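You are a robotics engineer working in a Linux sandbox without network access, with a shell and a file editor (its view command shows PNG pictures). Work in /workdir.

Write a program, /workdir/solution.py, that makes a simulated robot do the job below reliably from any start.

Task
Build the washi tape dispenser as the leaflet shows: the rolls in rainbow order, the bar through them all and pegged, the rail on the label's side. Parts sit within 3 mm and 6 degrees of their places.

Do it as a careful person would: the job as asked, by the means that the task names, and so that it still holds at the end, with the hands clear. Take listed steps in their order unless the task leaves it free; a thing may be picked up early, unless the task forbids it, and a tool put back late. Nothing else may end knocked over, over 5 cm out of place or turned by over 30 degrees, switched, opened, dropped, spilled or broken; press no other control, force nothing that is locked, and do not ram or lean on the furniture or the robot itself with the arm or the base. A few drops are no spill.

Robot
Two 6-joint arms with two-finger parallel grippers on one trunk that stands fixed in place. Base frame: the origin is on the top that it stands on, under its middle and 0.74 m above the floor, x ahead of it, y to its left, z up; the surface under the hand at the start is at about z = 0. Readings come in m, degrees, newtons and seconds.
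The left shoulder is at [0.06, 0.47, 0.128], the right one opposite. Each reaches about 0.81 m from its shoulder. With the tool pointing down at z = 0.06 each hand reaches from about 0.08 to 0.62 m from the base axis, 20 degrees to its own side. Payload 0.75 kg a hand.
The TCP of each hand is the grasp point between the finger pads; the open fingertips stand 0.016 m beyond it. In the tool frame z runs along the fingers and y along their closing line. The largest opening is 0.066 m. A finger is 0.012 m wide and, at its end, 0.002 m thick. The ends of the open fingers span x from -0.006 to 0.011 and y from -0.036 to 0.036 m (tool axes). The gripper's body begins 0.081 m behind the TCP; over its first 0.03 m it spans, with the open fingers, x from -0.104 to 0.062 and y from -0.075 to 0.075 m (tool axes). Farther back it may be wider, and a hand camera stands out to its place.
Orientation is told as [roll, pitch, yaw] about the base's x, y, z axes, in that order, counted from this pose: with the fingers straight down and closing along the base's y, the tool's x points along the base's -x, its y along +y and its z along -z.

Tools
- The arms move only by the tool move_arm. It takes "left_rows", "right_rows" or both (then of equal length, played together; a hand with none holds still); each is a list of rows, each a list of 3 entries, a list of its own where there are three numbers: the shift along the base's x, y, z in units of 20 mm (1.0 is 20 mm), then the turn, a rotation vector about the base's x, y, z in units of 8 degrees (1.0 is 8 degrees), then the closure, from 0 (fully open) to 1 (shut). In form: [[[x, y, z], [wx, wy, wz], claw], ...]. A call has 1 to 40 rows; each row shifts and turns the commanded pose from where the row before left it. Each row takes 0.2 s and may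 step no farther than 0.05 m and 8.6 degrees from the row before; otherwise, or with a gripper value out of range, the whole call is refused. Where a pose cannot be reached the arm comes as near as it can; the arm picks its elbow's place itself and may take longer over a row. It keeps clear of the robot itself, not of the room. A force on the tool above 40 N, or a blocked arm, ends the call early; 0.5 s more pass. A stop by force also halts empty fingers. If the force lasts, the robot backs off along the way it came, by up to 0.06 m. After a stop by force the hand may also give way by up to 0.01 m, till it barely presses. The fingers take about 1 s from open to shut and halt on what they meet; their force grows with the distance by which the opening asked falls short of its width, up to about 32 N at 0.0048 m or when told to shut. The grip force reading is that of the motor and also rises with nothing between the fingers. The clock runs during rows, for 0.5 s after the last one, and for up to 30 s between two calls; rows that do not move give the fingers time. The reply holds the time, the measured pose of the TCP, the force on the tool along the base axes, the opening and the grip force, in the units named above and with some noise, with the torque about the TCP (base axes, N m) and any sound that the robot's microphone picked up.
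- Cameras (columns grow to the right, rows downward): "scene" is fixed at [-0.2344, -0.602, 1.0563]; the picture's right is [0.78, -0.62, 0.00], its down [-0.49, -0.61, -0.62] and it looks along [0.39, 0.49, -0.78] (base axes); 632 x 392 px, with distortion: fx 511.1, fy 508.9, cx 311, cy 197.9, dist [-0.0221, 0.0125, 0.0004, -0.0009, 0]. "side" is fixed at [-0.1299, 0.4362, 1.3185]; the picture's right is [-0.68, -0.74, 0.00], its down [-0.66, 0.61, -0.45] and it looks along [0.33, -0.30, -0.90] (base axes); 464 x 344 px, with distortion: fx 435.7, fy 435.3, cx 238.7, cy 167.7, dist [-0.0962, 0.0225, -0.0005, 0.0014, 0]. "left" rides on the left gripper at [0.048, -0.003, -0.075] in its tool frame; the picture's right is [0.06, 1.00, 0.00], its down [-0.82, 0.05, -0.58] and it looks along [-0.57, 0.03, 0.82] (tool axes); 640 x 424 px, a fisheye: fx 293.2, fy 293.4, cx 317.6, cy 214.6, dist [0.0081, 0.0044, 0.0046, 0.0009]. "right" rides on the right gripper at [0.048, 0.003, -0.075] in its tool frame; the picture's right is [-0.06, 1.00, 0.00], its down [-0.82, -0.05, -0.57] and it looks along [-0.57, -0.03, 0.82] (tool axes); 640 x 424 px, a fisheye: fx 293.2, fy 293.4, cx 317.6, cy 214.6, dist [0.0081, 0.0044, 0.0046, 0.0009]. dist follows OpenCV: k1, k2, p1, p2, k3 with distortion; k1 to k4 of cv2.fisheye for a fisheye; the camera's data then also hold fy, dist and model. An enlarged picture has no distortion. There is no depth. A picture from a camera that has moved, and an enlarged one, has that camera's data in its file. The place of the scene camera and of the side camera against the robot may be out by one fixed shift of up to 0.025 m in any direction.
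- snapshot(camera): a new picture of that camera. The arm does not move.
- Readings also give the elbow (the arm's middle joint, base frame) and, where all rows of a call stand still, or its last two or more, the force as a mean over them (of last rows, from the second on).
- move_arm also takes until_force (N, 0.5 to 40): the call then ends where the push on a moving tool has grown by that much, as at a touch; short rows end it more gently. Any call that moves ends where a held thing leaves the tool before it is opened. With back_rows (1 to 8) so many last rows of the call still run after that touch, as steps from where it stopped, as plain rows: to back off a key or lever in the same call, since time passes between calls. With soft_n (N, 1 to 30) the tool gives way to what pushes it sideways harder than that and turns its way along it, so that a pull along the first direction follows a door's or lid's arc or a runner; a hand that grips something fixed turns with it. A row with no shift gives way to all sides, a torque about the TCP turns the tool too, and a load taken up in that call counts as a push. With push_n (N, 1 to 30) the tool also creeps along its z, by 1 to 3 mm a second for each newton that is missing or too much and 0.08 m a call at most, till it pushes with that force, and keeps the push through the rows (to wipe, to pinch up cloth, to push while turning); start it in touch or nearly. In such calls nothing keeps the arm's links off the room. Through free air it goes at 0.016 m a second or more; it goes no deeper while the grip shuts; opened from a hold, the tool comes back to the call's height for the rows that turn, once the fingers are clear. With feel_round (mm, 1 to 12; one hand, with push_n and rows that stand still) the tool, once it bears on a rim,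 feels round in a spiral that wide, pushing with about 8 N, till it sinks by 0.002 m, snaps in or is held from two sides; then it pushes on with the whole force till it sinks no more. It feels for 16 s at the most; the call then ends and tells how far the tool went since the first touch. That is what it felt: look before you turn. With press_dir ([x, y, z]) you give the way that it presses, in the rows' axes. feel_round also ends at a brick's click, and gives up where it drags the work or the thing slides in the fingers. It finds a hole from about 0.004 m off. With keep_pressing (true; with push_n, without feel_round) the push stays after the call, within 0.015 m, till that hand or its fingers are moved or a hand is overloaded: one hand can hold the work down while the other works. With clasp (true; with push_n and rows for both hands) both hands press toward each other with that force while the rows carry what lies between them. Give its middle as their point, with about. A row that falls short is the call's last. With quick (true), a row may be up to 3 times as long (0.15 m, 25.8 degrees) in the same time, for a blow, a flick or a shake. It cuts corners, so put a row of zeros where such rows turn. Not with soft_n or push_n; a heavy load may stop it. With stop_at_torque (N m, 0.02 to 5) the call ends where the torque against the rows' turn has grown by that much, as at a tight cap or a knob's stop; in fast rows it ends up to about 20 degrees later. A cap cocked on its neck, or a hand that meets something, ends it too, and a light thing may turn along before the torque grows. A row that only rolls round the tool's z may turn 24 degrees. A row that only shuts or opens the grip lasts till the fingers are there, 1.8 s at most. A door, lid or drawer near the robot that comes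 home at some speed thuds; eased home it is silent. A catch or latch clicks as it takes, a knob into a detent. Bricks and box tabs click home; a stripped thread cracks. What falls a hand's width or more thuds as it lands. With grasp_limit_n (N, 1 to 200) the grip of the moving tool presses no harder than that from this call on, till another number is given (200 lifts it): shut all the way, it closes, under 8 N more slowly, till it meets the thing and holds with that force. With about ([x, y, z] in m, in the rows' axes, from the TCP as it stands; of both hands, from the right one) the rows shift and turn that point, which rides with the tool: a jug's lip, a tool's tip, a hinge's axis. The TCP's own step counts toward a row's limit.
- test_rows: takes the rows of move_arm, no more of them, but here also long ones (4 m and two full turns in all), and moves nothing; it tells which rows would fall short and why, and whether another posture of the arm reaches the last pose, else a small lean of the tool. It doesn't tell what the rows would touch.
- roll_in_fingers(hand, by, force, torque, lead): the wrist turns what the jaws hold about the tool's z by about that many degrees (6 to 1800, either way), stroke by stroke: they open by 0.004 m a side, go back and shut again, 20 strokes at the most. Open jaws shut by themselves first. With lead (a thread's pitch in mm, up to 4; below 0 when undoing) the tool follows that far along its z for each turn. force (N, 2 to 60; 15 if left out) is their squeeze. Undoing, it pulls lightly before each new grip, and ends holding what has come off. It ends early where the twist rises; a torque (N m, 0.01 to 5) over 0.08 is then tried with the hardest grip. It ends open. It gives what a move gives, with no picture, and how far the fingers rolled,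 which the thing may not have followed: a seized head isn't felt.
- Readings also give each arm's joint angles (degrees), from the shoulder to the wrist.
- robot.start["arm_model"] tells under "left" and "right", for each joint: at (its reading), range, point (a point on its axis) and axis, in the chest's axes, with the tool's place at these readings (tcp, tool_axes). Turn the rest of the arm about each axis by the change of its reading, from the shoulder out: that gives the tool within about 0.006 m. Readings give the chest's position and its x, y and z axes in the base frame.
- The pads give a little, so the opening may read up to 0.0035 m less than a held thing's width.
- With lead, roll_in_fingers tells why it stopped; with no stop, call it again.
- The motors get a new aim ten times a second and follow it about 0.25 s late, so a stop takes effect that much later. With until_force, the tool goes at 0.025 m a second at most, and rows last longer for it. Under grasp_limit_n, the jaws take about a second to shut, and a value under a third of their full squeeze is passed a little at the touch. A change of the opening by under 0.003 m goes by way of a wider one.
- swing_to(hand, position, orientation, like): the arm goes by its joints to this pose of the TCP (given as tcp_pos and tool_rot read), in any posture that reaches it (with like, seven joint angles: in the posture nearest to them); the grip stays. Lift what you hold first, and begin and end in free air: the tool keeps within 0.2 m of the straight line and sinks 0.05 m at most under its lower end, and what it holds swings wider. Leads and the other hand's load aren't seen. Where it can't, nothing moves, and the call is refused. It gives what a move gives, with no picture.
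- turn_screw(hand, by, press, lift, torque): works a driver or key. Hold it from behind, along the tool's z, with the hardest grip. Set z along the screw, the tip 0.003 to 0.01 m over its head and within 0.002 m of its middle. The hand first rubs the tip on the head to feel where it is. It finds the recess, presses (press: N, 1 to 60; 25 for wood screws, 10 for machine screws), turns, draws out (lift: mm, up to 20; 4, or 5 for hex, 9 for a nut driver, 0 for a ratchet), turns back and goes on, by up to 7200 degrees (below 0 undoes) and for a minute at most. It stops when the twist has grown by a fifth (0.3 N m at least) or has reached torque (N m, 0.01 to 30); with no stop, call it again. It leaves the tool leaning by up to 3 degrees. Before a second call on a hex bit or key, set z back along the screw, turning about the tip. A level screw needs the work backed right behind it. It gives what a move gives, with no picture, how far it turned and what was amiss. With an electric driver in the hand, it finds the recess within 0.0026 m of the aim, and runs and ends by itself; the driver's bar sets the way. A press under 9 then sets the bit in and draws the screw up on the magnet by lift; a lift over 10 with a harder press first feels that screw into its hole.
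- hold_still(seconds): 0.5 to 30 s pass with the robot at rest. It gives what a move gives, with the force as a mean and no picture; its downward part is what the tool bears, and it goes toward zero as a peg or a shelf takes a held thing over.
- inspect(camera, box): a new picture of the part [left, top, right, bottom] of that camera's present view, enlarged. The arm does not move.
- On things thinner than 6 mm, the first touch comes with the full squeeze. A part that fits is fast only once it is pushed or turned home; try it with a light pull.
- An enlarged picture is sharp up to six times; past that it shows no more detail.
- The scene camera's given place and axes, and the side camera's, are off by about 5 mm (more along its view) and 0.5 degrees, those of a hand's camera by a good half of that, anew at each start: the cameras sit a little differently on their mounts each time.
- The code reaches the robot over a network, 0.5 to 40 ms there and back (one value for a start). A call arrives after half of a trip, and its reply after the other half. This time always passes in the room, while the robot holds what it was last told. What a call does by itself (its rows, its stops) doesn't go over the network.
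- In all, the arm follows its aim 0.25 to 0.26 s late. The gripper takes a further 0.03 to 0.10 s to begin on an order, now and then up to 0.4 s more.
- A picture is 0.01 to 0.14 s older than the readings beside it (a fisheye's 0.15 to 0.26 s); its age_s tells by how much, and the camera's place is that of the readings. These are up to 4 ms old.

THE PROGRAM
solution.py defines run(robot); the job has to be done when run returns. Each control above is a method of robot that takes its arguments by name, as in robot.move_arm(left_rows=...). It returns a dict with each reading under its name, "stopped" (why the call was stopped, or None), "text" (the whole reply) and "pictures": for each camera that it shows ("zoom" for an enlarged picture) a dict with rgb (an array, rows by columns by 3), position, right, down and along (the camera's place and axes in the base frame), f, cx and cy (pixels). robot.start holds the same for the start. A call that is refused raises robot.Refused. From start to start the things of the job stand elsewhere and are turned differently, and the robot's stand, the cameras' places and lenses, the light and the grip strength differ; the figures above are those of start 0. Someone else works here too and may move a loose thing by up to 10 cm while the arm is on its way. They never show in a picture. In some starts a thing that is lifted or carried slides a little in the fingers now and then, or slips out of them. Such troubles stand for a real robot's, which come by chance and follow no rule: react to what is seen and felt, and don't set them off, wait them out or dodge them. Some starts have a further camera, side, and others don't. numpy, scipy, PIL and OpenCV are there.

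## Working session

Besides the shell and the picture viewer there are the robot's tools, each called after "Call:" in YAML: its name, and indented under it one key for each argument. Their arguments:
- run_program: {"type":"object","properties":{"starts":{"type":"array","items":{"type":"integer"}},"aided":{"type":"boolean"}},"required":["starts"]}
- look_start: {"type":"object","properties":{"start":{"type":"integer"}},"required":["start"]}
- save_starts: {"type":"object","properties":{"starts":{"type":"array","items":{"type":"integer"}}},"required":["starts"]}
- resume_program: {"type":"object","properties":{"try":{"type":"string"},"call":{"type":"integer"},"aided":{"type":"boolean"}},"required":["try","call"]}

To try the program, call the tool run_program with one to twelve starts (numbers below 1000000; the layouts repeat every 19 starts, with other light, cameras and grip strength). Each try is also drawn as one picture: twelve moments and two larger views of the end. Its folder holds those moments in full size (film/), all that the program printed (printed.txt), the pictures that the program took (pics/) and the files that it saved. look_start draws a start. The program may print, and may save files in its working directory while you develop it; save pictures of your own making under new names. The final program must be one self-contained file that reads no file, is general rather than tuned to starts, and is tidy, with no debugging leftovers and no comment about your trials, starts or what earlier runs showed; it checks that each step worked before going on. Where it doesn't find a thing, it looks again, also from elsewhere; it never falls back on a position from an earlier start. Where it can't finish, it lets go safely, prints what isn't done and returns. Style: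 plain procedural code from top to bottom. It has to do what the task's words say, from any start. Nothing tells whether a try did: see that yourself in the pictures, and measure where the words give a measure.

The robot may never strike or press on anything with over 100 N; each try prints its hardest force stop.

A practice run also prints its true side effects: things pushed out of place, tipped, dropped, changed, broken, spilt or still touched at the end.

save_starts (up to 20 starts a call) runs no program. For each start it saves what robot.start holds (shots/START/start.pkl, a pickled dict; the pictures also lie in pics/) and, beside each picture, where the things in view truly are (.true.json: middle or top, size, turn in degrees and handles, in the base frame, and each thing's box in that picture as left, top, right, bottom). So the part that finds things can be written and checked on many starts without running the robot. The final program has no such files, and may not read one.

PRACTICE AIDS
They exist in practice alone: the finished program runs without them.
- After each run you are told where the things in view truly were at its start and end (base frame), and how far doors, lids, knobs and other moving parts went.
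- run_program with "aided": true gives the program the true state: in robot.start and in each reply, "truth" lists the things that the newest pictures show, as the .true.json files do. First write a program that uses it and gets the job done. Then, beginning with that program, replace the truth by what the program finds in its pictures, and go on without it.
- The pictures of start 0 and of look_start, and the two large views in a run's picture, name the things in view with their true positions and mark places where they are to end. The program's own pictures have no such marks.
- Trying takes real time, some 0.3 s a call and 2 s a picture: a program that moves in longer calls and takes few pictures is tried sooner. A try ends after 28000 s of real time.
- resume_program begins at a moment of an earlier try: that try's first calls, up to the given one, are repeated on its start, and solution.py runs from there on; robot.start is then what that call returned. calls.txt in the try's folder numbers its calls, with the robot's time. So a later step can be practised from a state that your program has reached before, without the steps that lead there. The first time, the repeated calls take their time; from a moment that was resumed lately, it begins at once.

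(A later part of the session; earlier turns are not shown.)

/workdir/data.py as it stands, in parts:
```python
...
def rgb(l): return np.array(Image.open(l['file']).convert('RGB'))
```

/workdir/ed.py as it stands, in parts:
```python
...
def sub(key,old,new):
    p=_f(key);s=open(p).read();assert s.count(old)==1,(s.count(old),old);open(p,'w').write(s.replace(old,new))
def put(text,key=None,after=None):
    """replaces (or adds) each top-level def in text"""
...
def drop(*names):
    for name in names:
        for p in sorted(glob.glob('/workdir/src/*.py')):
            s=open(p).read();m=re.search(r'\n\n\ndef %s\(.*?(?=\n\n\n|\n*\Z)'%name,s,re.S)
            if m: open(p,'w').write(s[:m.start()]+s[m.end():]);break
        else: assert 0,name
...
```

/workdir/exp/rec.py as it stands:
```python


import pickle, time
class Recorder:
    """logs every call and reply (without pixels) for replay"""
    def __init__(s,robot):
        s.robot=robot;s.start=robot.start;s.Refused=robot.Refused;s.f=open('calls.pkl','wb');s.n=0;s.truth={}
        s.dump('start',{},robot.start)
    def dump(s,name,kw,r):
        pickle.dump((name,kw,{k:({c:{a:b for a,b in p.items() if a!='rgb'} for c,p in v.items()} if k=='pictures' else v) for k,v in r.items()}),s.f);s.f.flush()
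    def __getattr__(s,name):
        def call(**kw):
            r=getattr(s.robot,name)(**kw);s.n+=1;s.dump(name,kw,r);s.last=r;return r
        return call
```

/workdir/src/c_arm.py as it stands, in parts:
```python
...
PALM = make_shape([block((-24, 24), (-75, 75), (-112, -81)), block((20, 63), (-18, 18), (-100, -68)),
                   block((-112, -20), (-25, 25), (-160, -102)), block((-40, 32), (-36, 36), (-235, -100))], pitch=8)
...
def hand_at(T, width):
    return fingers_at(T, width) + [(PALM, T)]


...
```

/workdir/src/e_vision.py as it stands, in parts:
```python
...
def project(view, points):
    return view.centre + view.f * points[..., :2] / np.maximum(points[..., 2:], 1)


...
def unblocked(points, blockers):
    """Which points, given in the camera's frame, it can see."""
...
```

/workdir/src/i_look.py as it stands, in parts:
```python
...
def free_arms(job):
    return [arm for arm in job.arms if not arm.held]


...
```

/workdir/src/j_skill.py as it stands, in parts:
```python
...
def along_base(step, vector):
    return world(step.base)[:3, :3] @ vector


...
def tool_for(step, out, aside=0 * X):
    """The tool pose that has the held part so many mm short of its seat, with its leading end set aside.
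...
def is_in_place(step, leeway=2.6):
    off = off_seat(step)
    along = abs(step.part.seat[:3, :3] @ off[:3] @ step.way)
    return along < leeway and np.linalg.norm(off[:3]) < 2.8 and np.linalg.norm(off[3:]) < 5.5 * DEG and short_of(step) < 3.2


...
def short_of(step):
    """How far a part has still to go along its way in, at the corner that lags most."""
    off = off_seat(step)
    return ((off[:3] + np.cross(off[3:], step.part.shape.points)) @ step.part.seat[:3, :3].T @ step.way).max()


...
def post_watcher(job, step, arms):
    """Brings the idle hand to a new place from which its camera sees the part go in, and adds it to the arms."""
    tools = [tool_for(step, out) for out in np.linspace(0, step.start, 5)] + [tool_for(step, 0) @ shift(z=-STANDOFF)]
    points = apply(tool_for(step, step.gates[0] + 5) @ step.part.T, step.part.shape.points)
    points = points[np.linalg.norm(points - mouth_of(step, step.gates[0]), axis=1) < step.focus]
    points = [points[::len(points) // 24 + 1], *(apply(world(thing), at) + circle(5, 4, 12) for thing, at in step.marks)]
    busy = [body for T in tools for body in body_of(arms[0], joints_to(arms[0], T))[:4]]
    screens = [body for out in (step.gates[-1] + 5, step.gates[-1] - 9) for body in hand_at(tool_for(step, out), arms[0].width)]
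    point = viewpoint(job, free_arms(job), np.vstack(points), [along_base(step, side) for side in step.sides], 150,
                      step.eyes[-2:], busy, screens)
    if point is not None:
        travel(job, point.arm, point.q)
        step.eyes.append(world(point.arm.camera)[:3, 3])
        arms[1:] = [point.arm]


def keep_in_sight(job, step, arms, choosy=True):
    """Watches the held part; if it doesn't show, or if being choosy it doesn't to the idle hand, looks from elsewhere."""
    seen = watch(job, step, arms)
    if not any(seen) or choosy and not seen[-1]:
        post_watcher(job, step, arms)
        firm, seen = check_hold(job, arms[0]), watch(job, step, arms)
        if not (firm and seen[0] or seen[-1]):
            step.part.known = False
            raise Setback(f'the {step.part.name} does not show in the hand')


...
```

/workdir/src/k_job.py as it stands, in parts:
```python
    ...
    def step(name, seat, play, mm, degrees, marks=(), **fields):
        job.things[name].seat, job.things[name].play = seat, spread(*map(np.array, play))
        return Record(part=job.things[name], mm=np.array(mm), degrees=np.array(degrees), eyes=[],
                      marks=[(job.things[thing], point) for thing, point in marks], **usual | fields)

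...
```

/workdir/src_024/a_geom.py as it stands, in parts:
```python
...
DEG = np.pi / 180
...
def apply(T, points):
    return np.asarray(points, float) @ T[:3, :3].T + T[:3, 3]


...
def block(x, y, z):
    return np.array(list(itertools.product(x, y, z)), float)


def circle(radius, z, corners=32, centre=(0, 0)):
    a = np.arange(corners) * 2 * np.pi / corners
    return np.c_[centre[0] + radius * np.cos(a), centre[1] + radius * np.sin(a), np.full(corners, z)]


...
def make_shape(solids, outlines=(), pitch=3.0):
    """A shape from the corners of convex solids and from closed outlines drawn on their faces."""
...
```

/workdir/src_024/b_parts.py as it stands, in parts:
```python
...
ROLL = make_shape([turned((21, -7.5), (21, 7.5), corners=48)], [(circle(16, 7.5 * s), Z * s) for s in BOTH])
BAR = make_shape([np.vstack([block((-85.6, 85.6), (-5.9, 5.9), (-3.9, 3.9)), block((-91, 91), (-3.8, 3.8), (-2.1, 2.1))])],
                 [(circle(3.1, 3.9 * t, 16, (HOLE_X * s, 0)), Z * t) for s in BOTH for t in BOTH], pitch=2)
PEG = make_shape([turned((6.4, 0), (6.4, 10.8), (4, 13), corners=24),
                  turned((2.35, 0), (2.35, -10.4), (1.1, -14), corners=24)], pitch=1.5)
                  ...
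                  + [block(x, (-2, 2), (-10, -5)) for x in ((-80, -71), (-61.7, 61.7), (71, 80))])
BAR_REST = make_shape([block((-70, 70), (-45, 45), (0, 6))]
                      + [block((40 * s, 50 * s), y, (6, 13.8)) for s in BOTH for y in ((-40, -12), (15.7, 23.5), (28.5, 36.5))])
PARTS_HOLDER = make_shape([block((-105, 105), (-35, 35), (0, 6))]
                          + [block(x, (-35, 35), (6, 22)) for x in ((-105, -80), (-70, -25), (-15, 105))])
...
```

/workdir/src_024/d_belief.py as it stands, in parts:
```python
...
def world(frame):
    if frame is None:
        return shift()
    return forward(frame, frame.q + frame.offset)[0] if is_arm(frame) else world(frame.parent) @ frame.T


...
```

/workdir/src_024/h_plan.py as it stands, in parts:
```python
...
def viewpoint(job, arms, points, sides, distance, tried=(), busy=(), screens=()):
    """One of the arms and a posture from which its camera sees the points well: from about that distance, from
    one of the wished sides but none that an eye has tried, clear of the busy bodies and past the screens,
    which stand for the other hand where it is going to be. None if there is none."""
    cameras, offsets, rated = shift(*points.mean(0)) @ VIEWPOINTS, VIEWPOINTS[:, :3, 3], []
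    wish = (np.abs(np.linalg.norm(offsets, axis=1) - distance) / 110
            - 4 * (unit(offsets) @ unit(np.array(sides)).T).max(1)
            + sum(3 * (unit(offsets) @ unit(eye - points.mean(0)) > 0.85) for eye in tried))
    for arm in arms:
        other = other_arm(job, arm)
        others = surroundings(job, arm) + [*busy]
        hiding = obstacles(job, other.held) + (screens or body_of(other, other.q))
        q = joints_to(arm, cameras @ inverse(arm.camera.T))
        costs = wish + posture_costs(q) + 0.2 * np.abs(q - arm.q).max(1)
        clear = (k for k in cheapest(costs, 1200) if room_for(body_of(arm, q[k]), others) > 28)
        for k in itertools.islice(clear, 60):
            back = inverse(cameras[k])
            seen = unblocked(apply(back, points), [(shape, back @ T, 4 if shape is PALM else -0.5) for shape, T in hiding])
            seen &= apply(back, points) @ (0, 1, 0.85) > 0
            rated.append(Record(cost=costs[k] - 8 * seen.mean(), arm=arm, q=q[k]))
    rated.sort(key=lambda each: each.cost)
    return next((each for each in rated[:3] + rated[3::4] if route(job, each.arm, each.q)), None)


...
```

```bash
cd /workdir && cat src/a_geom.py src/c_arm.py; cat lint.py
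```

```text
import itertools
from types import SimpleNamespace as Record

import cv2
import numpy as np
from scipy.linalg import block_diag
from scipy.spatial import ConvexHull
from scipy.spatial.distance import cdist

DEG = np.pi / 180
X, Y, Z = np.eye(3)
FAR = 30.0


# ---------------------------------------------------------------- poses

def unit(v):
    return v / (np.linalg.norm(v, axis=-1, keepdims=True) + 1e-12)


def wrap(angle):
    return (angle + np.pi) % (2 * np.pi) - np.pi


def rotation(vector):
    return cv2.Rodrigues(np.array(vector, float))[0]


def rotvec(R):
    sine = 0.5 * np.array([R[2, 1] - R[1, 2], R[0, 2] - R[2, 0], R[1, 0] - R[0, 1]])
    angle = np.arctan2(np.linalg.norm(sine), 0.5 * (np.trace(R[:3, :3]) - 1))
    if angle > 3:
        return cv2.Rodrigues(np.ascontiguousarray(R[:3, :3]))[0].ravel()
    return unit(sine) * angle


def pose(R=np.eye(3), p=(0, 0, 0)):
    T = np.eye(4)
    T[:3, :3], T[:3, 3] = R, p
    return T


def shift(x=0.0, y=0.0, z=0.0):
    return pose(p=(x, y, z))


def turn(axis, degrees):
    return pose(rotation(axis * degrees * DEG))


def inverse(T):
    return pose(T[:3, :3].T, -T[:3, :3].T @ T[:3, 3])


def apply(T, points):
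    return np.asarray(points, float) @ T[:3, :3].T + T[:3, 3]


def nudge(step):
    """The pose of a small step: three shifts, then a rotation vector."""
    return pose(rotation(step[3:]), step[:3])


def step_of(T):
    return np.r_[T[:3, 3], rotvec(T)]


def adjoint(T):
    """Carries a small step from the frame T into the frame that T is given in."""
    R, A = T[:3, :3], np.zeros((6, 6))
    A[:3, :3] = A[3:, 3:] = R
    A[:3, 3:] = np.cross(T[:3, 3], R.T).T
    return A


def gap(A, B):
    """Distance in mm and angle in degrees between two poses."""
    return np.linalg.norm(A[:3, 3] - B[:3, 3]), np.linalg.norm(rotvec(A[:3, :3].T @ B[:3, :3])) / DEG


def spread(mm, degrees):
    """A covariance of a pose from its standard deviations."""
    return np.diag(np.r_[np.ones(3) * mm, np.ones(3) * degrees * DEG] ** 2)


# ---------------------------------------------------------------- solids and their edges

def block(x, y, z):
    return np.array(list(itertools.product(x, y, z)), float)


def circle(radius, z, corners=32, centre=(0, 0)):
    a = np.arange(corners) * 2 * np.pi / corners
    return np.c_[centre[0] + radius * np.cos(a), centre[1] + radius * np.sin(a), np.full(corners, z)]


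def turned(*rings, corners=32):
    """The corners of a round solid from its rings, each a radius and a height."""
    return np.vstack([circle(radius, z, corners) for radius, z in rings])


def edge_samples(a, b, normal_1, normal_2, pitch):
    """Rows of point, direction, the two face normals and the length that the point stands for."""
    length = np.linalg.norm(b - a)
    count = max(1, round(length / pitch))
    return [np.r_[a + (b - a) * (k + 0.5) / count, (b - a) / length, normal_1, normal_2, length / count]
            for k in range(count)]


def make_shape(solids, outlines=(), pitch=3.0):
    """A shape from the corners of convex solids and from closed outlines drawn on their faces."""
    planes, rows = [], []
    for corners in solids:
        hull = ConvexHull(corners)
        planes.append(np.unique(hull.equations.round(5) + 0.0, axis=0))
        for face, neighbours in enumerate(hull.neighbors):
            for k, other in enumerate(neighbours):
                n1, n2 = hull.equations[face, :3], hull.equations[other, :3]
                if other > face and n1 @ n2 < 0.9999:
                    rows += edge_samples(*corners[np.delete(hull.simplices[face], k)], n1, n2, pitch)
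    rows = np.array(rows)
    real = np.ones(len(rows), bool)
    for a, b in ((slice(6, 9), slice(9, 12)), (slice(9, 12), slice(6, 9))):
        inward = unit(rows[:, a] * np.sum(rows[:, a] * rows[:, b], 1, keepdims=True) - rows[:, b])
        beside = rows[:, :3] + 0.05 * rows[:, a] + 0.2 * inward
        for eq in planes:
            real &= (beside @ eq[:, :3].T + eq[:, 3]).max(1) > 0
    rows = list(rows[real])
    for corners, normal in outlines:
        corners = np.array(corners, float)
        for a, b in zip(corners, np.roll(corners, -1, 0)):
            inward = unit(np.cross(normal, b - a))
            rows += edge_samples(a, b, normal, inward * np.sign(inward @ (corners.mean(0) - a)), pitch)
    corners, rows = np.vstack(solids), np.array(rows)
    low, high = corners.min(0), corners.max(0)
    return Record(solids=solids, outlines=outlines, planes=planes, edges=rows, points=np.vstack([corners, rows[:, :3]]),
                  low=low, high=high, middle=(low + high) / 2,
                  radius=np.linalg.norm(corners - (low + high) / 2, axis=1).max())


def hidden_by(shape, eye, points, pad=-0.05):
    """Which of the lines from the eye to the points pass through the shape (all in its frame)."""
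    hidden = np.zeros(len(points), bool)
    rays = points - eye
    for eq in shape.planes:
        start = eq[:, :3] @ eye + eq[:, 3] - pad
        slope = rays @ eq[:, :3].T + 1e-12
        at = -start / slope
        enter = np.where(slope < 0, at, 0).max(1).clip(0)
        leave = np.where(slope > 0, at, 1).min(1).clip(max=1)
        hidden |= enter < leave
    return hidden


def distance_to(shape, points, limit):
    """A lower bound of the distance from a shape to the nearest of the points; below 0 inside."""
    points = points[np.all((points > shape.low - limit) & (points < shape.high + limit), 1)]
    if not len(points):
        return limit
    return min(limit, *((eq[:, :3] @ points.T + eq[:, 3:]).max(0).min() for eq in shape.planes))


def lowest(bodies):
    return min((shape.points @ T[2, :3]).min() + T[2, 3] for shape, T in bodies)


def clearance(first, second, room=FAR):
    """The room between two lists of (shape, pose), up to a limit; below 0 if they meet."""
    for (a, A), (b, B) in itertools.product(first, second):
        if room > -2 and np.linalg.norm(apply(A, a.middle) - apply(B, b.middle)) < a.radius + b.radius + room:
            T = inverse(B) @ A
            room = distance_to(a, apply(inverse(T), b.points), distance_to(b, apply(T, a.points), room))
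    return room


# ---------------------------------------------------------------- the arms

UPPER_ARM, FOREARM, HAND = np.hypot(300, 60), 300.0, 199.8
JOINT_LOW = np.array([-170, -85, 14, -150, 15, -166]) * DEG
JOINT_HIGH = np.array([170, 78, 160, 150, 121, 166]) * DEG
DROOP = np.array([0, 0.003, 0.00136, 0.0065, 0.00245, 0]) * DEG
OPENING, FINGERTIP = 66.0, 16.0

PADS = shift(x=3.2, z=10)
FINGERS = {s: make_shape([np.vstack([block((-1.4, 8.6), (0, 1.55 * s), [FINGERTIP]),
                                     block((-23, 20.7), (5.9 * s, 27.8 * s), [-44]),
                                     block((-23, 21), (6.5 * s, 28 * s), [-54]),
                                     block((-16, 16), (6.5 * s, 28 * s), [-81])])], pitch=2) for s in BOTH}
PALM = make_shape([block((-24, 24), (-75, 75), (-112, -81)), block((20, 63), (-18, 18), (-100, -68)),
                   block((-112, -20), (-25, 25), (-160, -102)), block((-40, 32), (-36, 36), (-235, -100))], pitch=8)
FOREARM_TUBE = make_shape([block((-30, 30), (-30, 30), (-FOREARM, 0))], pitch=15)
MAST = make_shape([turned((48, 0), (48, 40), (38, 110), corners=12),
                   np.vstack([circle(38, 110, 12), circle(42, 520, 12, (-160, 0))]),
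                   block((-220, -50), (-55, 55), (520, 780))], pitch=10)
SHOULDER = make_shape([turned((100, 0), (100, 12), corners=12), turned((70, 12), (70, 170), corners=12)], pitch=10)
SHOULDER_ZONE = make_shape([turned((111, 0), (111, 90), corners=24), turned((60, 90), (60, 170), corners=12)], pitch=8)


def forward(arm, q):
    """The tool's pose at these joint angles, and the step in its own frame that each joint gives it."""
    waist = rotation(Z * q[0])
    elbow = arm.shoulder + UPPER_ARM * waist @ rotation(Y * q[1])[:, 2]
    forearm = waist @ rotation(Y * (q[1] + q[2])) @ rotation(Z * q[3])
    wrist = elbow + FOREARM * forearm[:, 2]
    R = forearm @ rotation(Y * q[4]) @ rotation(Z * q[5])
    tcp = wrist + HAND * R[:, 2]
    axes = np.array([Z, waist[:, 1], waist[:, 1], forearm[:, 2], forearm[:, 1], R[:, 2]])
    levers = tcp - np.array([arm.shoulder, arm.shoulder, elbow, wrist, wrist, wrist])
    return pose(R, tcp), np.c_[np.cross(axes, levers) @ R, axes @ R].T


def joints_for(arm, T):
    """The joint angles, elbow up, for one tool pose or a stack of them."""
    wrist = T[..., :3, 3] - HAND * T[..., :3, 2] - arm.shoulder
    waist, out = np.arctan2(wrist[..., 1], wrist[..., 0]), np.hypot(wrist[..., 0], wrist[..., 1])
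    span = out ** 2 + wrist[..., 2] ** 2
    elbow = np.arccos(np.clip((span - UPPER_ARM ** 2 - FOREARM ** 2) / (2 * UPPER_ARM * FOREARM), -1, 1))
    lift = np.arctan2(out, wrist[..., 2]) - np.arctan2(FOREARM * np.sin(elbow), UPPER_ARM + FOREARM * np.cos(elbow))
    c, s, C, S = (f(a)[..., None] for a in (waist, lift + elbow) for f in (np.cos, np.sin))
    ahead, y = c * T[..., 0, :3] + s * T[..., 1, :3], c * T[..., 1, :3] - s * T[..., 0, :3]
    x, z = C * ahead - S * T[..., 2, :3], S * ahead + C * T[..., 2, :3]
    return np.stack([waist, lift, elbow, np.arctan2(y[..., 2], x[..., 2]), np.arccos(np.clip(z[..., 2], -1, 1)),
                     np.arctan2(z[..., 1], -z[..., 0])], -1)


def command_for(arm, q, lead=0):
    """The pose to command for the soft joints to bear the arm's weight at these angles, each led on by so much."""
    T, J = forward(arm, q)
    levers = (adjoint(pose(T[:3, :3]) @ shift(z=120)) @ J)[2] + (0, 117, 0, 0, 0, 0)
    return forward(arm, np.clip(q + lead + DROOP * levers, JOINT_LOW - 3 * DEG, JOINT_HIGH + 3 * DEG))[0]


def joint_room(q):
    """Degrees to the nearest joint limit."""
    return np.minimum(q - JOINT_LOW, JOINT_HIGH - q).min(-1) / DEG


def fingers_at(T, width):
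    return [(FINGERS[s], T @ shift(y=s * width / 2)) for s in BOTH]


def hand_at(T, width):
    return fingers_at(T, width) + [(PALM, T)]


def opening_for(grip):
    return min(OPENING, grip.width + 13)


def read_pose(reading, side):
    roll, pitch, yaw = reading[side + '_tool_rot']
    return (shift(*np.multiply(reading[side + '_tcp_pos'], 1000))
            @ turn(Z, yaw) @ turn(Y, pitch) @ turn(X, roll) @ turn(Y, 180))


def camera_pose(picture):
    u, _, v = np.linalg.svd(np.c_[picture['right'], picture['down'], picture['along']])
    return pose(u @ v, np.multiply(picture['position'], 1000))
import ast,builtins,sys,symtable
s=open('/workdir/solution.py').read();t=symtable.symtable(s,'s','exec');G={x.get_name() for x in t.get_symbols() if x.is_assigned() or x.is_imported()};used=set()
def walk(t,top):
    for x in t.get_symbols():
        if x.is_referenced() and (top or x.is_global()):
            used.add(x.get_name())
            if x.get_name() not in G and not hasattr(builtins,x.get_name()): print('undefined',x.get_name(),t.get_name())
        elif not top and x.is_local() and not x.is_referenced() and x.get_name()[0] not in '_.' and not any(x.get_name() in c.get_identifiers() for c in t.get_children()) and len(sys.argv)>1: print('unused local',x.get_name(),t.get_name())
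    for c in t.get_children(): walk(c,False)
walk(t,True);print('unused',G-used,'long',[k+1 for k,l in enumerate(s.split('\n')) if len(l)>120] if len(sys.argv)>1 else '')
```

```bash
cd /workdir && cat src/g_motion.py; python3 ed.py in_frame best_place
```

```text
# ---------------------------------------------------------------- moving the arms

FRICTION = np.array([0.15, 0.68, 0.42, 0.14, 0.2, 0.17]) * DEG


class Setback(Exception):
    """A step went wrong; the part in question is taken up anew."""


def take_reading(job, reading):
    job.reading = reading
    for arm in job.arms:
        set_joints(job, arm, joints_for(arm, read_pose(reading, arm.side)))
        arm.width = 1000 * reading[arm.side + '_gripper_width']


def reset_aim(job, arm):
    """Rows only shift an arm's command; this sets it outright, to where the arm is."""
    T = command_for(arm, arm.q)
    R = (T @ turn(Y, 180))[:3, :3]
    angles = np.array([np.arctan2(R[2, 1], R[2, 2]), -np.arcsin(R[2, 0]), np.arctan2(R[1, 0], R[0, 0])]) / DEG
    take_reading(job, job.robot.swing_to(hand=arm.side, position=(T[:3, 3] / 1000).tolist(), orientation=angles.tolist(),
                                         like=job.reading[arm.side + '_joint angles']))
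    arm.aim = T


def rows_to(arm, aims):
    """The rows that take an arm's command through these poses."""
    rows = []
    for aim in aims:
        move, spin = aim[:3, 3] - arm.aim[:3, 3], rotvec(aim[:3, :3] @ arm.aim[:3, :3].T) / DEG
        count = int(max(np.linalg.norm(move) / 49, np.linalg.norm(spin) / 8.5)) + 1
        rows += [[(move / 20 / count).tolist(), (spin / 8 / count).tolist(), arm.claw]] * count
        arm.aim = aim
    return rows


def play(job, *moves, **options):
    """Plays each (arm, aims) together; it is a setback if the robot stops or can't reach."""
    rows = [rows_to(arm, aims) for arm, aims in moves]
    count = max(map(len, rows))
    rows = {arm.side + '_rows': own + rows_to(arm, [arm.aim] * (count - len(own)))
            for (arm, _), own in zip(moves, rows)}
    for first in range(0, count, 40):
        batch = {key: own[first:first + 40] for key, own in rows.items()}
        take_reading(job, job.robot.move_arm(**batch, **options))
        stopped = job.reading['stopped']
        if stopped or 'out of reach' in job.reading['text']:
            for arm, _ in moves:
                arm.aim = read_pose(job.reading, arm.side) if stopped else command_for(arm, arm.q)
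            raise Setback(stopped.split(';')[0] if stopped else 'a pose was out of reach')


def leads_for(arm, signs):
    """How far each joint's command must run ahead for it to turn one way or the other against its friction."""
    return FRICTION * signs + (arm.drag[0] * (1 - signs) + arm.drag[1] * (1 + signs)) / 2


def learn_drag(arm, signs, wanted):
    """Corrects the leads of the joints that were turned by how far they ended from their aim."""
    arm.drag = np.clip(arm.drag + 0.35 * np.array([signs < -0.9, signs > 0.9]) * (wanted - arm.q), -DEG, DEG)


def joints_to(arm, T):
    """The joint readings at which the tool truly has the pose T."""
    return joints_for(arm, T @ inverse(arm.tool.T)) - arm.offset


def follow(job, *moves, free=True):
    """Moves each (arm, joint path), leading every joint by its friction, which is learnt in free air."""
    signs = [np.clip(np.diff([arm.q, *path], axis=0) / (0.03 * DEG), -1, 1) for arm, path in moves]
    aims = [[command_for(arm, q, lead) for q, lead in zip(path, leads_for(arm, own))]
            for (arm, path), own in zip(moves, signs)]
    play(job, *((arm, own + own[-1:]) for (arm, _), own in zip(moves, aims)))
    for (arm, path), own in zip(moves, signs):
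        if np.abs(path[-1] - arm.q).max() > 8 * DEG and gap(forward(arm, arm.q)[0], arm.aim)[0] > 25:
            reset_aim(job, arm)
            raise Setback(f'the {arm.side} arm fell short of its aim')
        if free:
            learn_drag(arm, own[-1], path[-1])


def joint_line(arm, start, end, mm=40, degrees=7.5):
    """Joint angles on the straight way between two postures, in steps of the tool no larger than given."""
    poses = [forward(arm, q)[0] for q in np.linspace(start, end, 7)]
    steps = np.array([gap(A, B) for A, B in zip(poses, poses[1:])]) / (mm, degrees)
    return list(np.linspace(start, end, int(6 * steps.max()) + 2)[1:])


def slide(job, arm, goal, mm=12, free=True):
    """Moves the tool straight to a pose, by so many mm a row."""
    start = world(arm.tool)
    step = step_of(inverse(start) @ goal)
    count = int(max(np.linalg.norm(step[:3]) / mm, np.linalg.norm(step[3:]) / (5 * DEG))) + 1
    follow(job, (arm, [joints_to(arm, start @ nudge(step * (k + 1) / count)) for k in range(count)]), free=free)


def settle(job, arm, goal, point, mm, degrees):
    """Brings the tool to a pose within these errors at a point of the room, about the room's axes.
    Joints stick and jump, so each try moves as few of them as will do. Says whether any try was needed."""
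    lever, extra = apply(inverse(goal), point), np.zeros((2, 6))
    allowed = np.r_[np.ones(3) * mm, np.ones(3) * degrees * DEG]
    uses = np.array(list(itertools.product((0, 1), repeat=6)))
    for attempt in range(10):
        T = world(arm.tool)
        error = np.r_[point - apply(T, lever), rotvec(goal[:3, :3] @ T[:3, :3].T)] / allowed
        if np.abs(error).max() < 1 + 0.1 * attempt:
            return attempt > 0
        J = adjoint(shift(*-apply(T, lever)) @ T) @ forward(arm, arm.q + arm.offset)[1] / allowed[:, None]
        steps = np.linalg.pinv(J * uses[:, None], 1e-6) @ error * uses
        step = steps[np.argmin(np.sum((error - steps @ J.T) ** 2, 1) + uses @ [0.25, 0.5, 0.6, 0.25, 0.3, 0.15]
                               + np.sum((steps / (3 * DEG)) ** 2, 1))]
        wanted, signs, ways = arm.q + step, np.sign(step), np.array([step < 0, step > 0])
        slack = leads_for(arm, 0 * signs) - (0, 0.25 * DEG, 0, 0, 0, 0)
        lead = leads_for(arm, signs) + np.sum(ways * extra, 0)
        play(job, (arm, [command_for(arm, arm.q, slack), command_for(arm, wanted, lead)]))
        learn_drag(arm, signs, wanted)
        extra = np.clip(extra + 0.45 * ways * (wanted - arm.q), -0.5 * DEG, 0.5 * DEG)
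    return True


def set_fingers(job, arm, width, newtons=200):
    arm.claw = float(np.clip(1 - width / OPENING, 0, 1))
    play(job, (arm, [arm.aim] * 2), grasp_limit_n=newtons)


def tool_looking(arm, eye, target, ahead):
    """The tool pose whose camera looks from eye at target, clear of the fingers, which lie toward ahead."""
    sight = unit(np.subtract(target, eye))
    right = unit(np.cross(ahead, sight))
    return pose(np.c_[right, np.cross(sight, right), sight], eye) @ turn(X, -25) @ inverse(arm.camera.T)


def home_joints(arm):
    return joints_for(arm, shift(260, arm.shoulder[1], 230) @ turn(Y, 180))
def in_frame(view, points, border=0):
    pixels = project(view, points)
    return (points[..., 2] > 10) & np.all((pixels > border) & (pixels < np.array(view.rgb.shape[1::-1]) - 1 - border), -1)

def best_place(flat, box, thing, T, eye):
    """Slides a thing over a box (left, top, width, height) of a map. Returns the best score and that pose."""
    weights, corner = stencil(thing, T, eye)
    size = np.array(weights.shape[::-1])
    extra = np.maximum(size - box[2:], size // 4) + 2
    window = cv2.getRectSubPix(flat, tuple((box[2:] + 2 * extra).tolist()), tuple((box[:2] + (box[2:] - 1) / 2).tolist()))
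    _, score, _, at = cv2.minMaxLoc(cv2.matchTemplate(window, weights, cv2.TM_CCORR))
    moved = MAP_CORNER + MAP_CELL * (box[:2] - extra + at) - corner
    return score, shift(*moved * (1 - apply(T, thing.shape.middle)[2] / eye[2])) @ T
```

```bash
cd /workdir && cat > /tmp/e.py <<'E'
import sys;sys.path.insert(0,'/workdir')
from ed import *
drop('wrap')
sub('b_','''BAR = make_shape([np.vstack([block((-85.6, 85.6), (-5.9, 5.9), (-3.9, 3.9)), block((-91, 91), (-3.8, 3.8), (-2.1, 2.1))])],
                 [(circle''','''BAR = make_shape(
    [np.vstack([block((-85.6, 85.6), (-5.9, 5.9), (-3.9, 3.9)), block((-91, 91), (-3.8, 3.8), (-2.1, 2.1))])],
    [(circle''')
sub('b_','''BAR_REST = make_shape([block((-70, 70), (-45, 45), (0, 6))]
                      + [block(''','''BAR_REST = make_shape(
    [block((-70, 70), (-45, 45), (0, 6))]
    + [block(''')
put('''
def in_frame(view, points, border=0):
    pixels, last = project(view, points), np.array(view.rgb.shape[1::-1]) - 1
    return (points[..., 2] > 10) & np.all((pixels > border) & (pixels < last - border), -1)
''')
sub('f_','''    window = cv2.getRectSubPix(flat, tuple((box[2:] + 2 * extra).tolist()), tuple((box[:2] + (box[2:] - 1) / 2).tolist()))
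''','''    middle = box[:2] + (box[2:] - 1) / 2
    window = cv2.getRectSubPix(flat, tuple((box[2:] + 2 * extra).tolist()), tuple(middle.tolist()))
''')
sub('g_','''position=(T[:3, 3] / 1000).tolist(), orientation=angles.tolist(),
                                         like=job''','''position=(T[:3, 3] / 1000).tolist(),
                                         orientation=angles.tolist(), like=job''')
sub('h_','''            seen = unblocked(apply(back, points), [(shape, back @ T, 4 if shape is PALM else -0.5) for shape, T in hiding])
            seen &= apply(back, points) @ (0, 1, 0.85) > 0
''','''            blockers = [(shape, back @ T, 4 if shape is PALM else -0.5) for shape, T in hiding]
            seen = unblocked(apply(back, points), blockers) & (apply(back, points) @ (0, 1, 0.85) > 0)
''')
sub('j_','''    return along < leeway and np.linalg.norm(off[:3]) < 2.8 and np.linalg.norm(off[3:]) < 5.5 * DEG and short_of(step) < 3.2
''','''    mm, degrees = np.linalg.norm(off[:3]), np.linalg.norm(off[3:]) / DEG
    return along < leeway and mm < 2.8 and degrees < 5.5 and short_of(step) < 3.2
''')
sub('j_','''    points = [points[::len(points) // 24 + 1], *(apply(world(thing), at) + circle(5, 4, 12) for thing, at in step.marks)]
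''','''    marks = [apply(world(thing), at) + circle(5, 4, 12) for thing, at in step.marks]
    points = np.vstack([points[::len(points) // 24 + 1], *marks])
''')
sub('j_','''    screens = [body for out in (step.gates[-1] + 5, step.gates[-1] - 9) for body in hand_at(tool_for(step, out), arms[0].width)]
    point = viewpoint(job, free_arms(job), np.vstack(points), [along_base(step, side) for side in step.sides], 150,
                      step.eyes[-2:], busy, screens)
''','''    screens = [body for out in (5, -9) for body in hand_at(tool_for(step, step.gates[-1] + out), arms[0].width)]
    sides = [along_base(step, side) for side in step.sides]
    point = viewpoint(job, free_arms(job), points, sides, 150, step.eyes[-2:], busy, screens)
''')
sub('j_','''"""Watches the held part; if it doesn't show, or if being choosy it doesn't to the idle hand, looks from elsewhere."""''',
'''"""Watches the held part. Looks from elsewhere if no hand sees it or, when choosy, if the idle hand doesn't."""''')
E
python3 /tmp/e.py; echo "def wrap(a): return (a+np.pi)%(2*np.pi)-np.pi" >> dev.py; ./build.sh && ./py lint.py a; ./build.sh exp/rec.py exp/dbg.py; cp -r src src_025; cat sm.py
```

```text
unused local corners turned
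unused local normal_1 edge_samples
unused local normal_2 edge_samples
unused local width grips_round
unused local short grips_round
unused local cost grips_round
unused local across grips_round
unused local roll kinds_of_things
unused local T fingers_at
unused local width fingers_at
unused local tones make_palette
unused local total make_palette
unused local alike make_palette
unused local margin blockers_of
unused local up visible_edges
unused local T rival_fits
unused local cov rival_fits
unused local blockers rival_fits
unused local T stencil
unused local eye stencil
unused local top stencil
unused local mix_ups guesses
unused local least guesses
unused local first play
unused local arm joint_line
unused local but obstacles
unused local T edge_away
unused local s genexpr
unused local tool first_grip
unused local spot resting_place
unused local y survey
unused local x survey
unused local to survey
unused local aside hook_in
unused local x base_shift
unused local y base_shift
unused local yaw base_shift
unused {'FINGERTIP', 'run'} long []
# sm.py runprefix : one line per start: per part tries and setbacks
import sys,glob,re
for d in sorted(glob.glob(f'/workdir/runs/{sys.argv[1]}*')):
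    o=[];last=None
    for l in open(d+'/log.txt'):
        w=l.split()
        if len(w)<4: continue
        if w[2]=='mount' and w[3]!='->': name=' '.join(w[3:]).replace('first ','1').replace('second ','2')[:3];n=w[0]
        t={'take_hold':w[3][0].upper() if w[3]!='->' else '','SETBACK':f'<{w[0]}:'+'_'.join(w[-3:])+'>','put_down':'v','search':'?'}.get(w[2],'')
        if w[2]=='gives_way' and w[4]=='False': t='x'
        if w[2]=='wiggle' and w[3]!='->': t='w'
        if t:
            if 'name' in dir() and name!=last: o.append(f' {name}{n}:');last=name
            o.append(t)
    print(d.split('start')[1],re.sub(r'(<\d+:([^>]*)>)(v?<\d+:\2>)+',r'\1+',''.join(o)))
```

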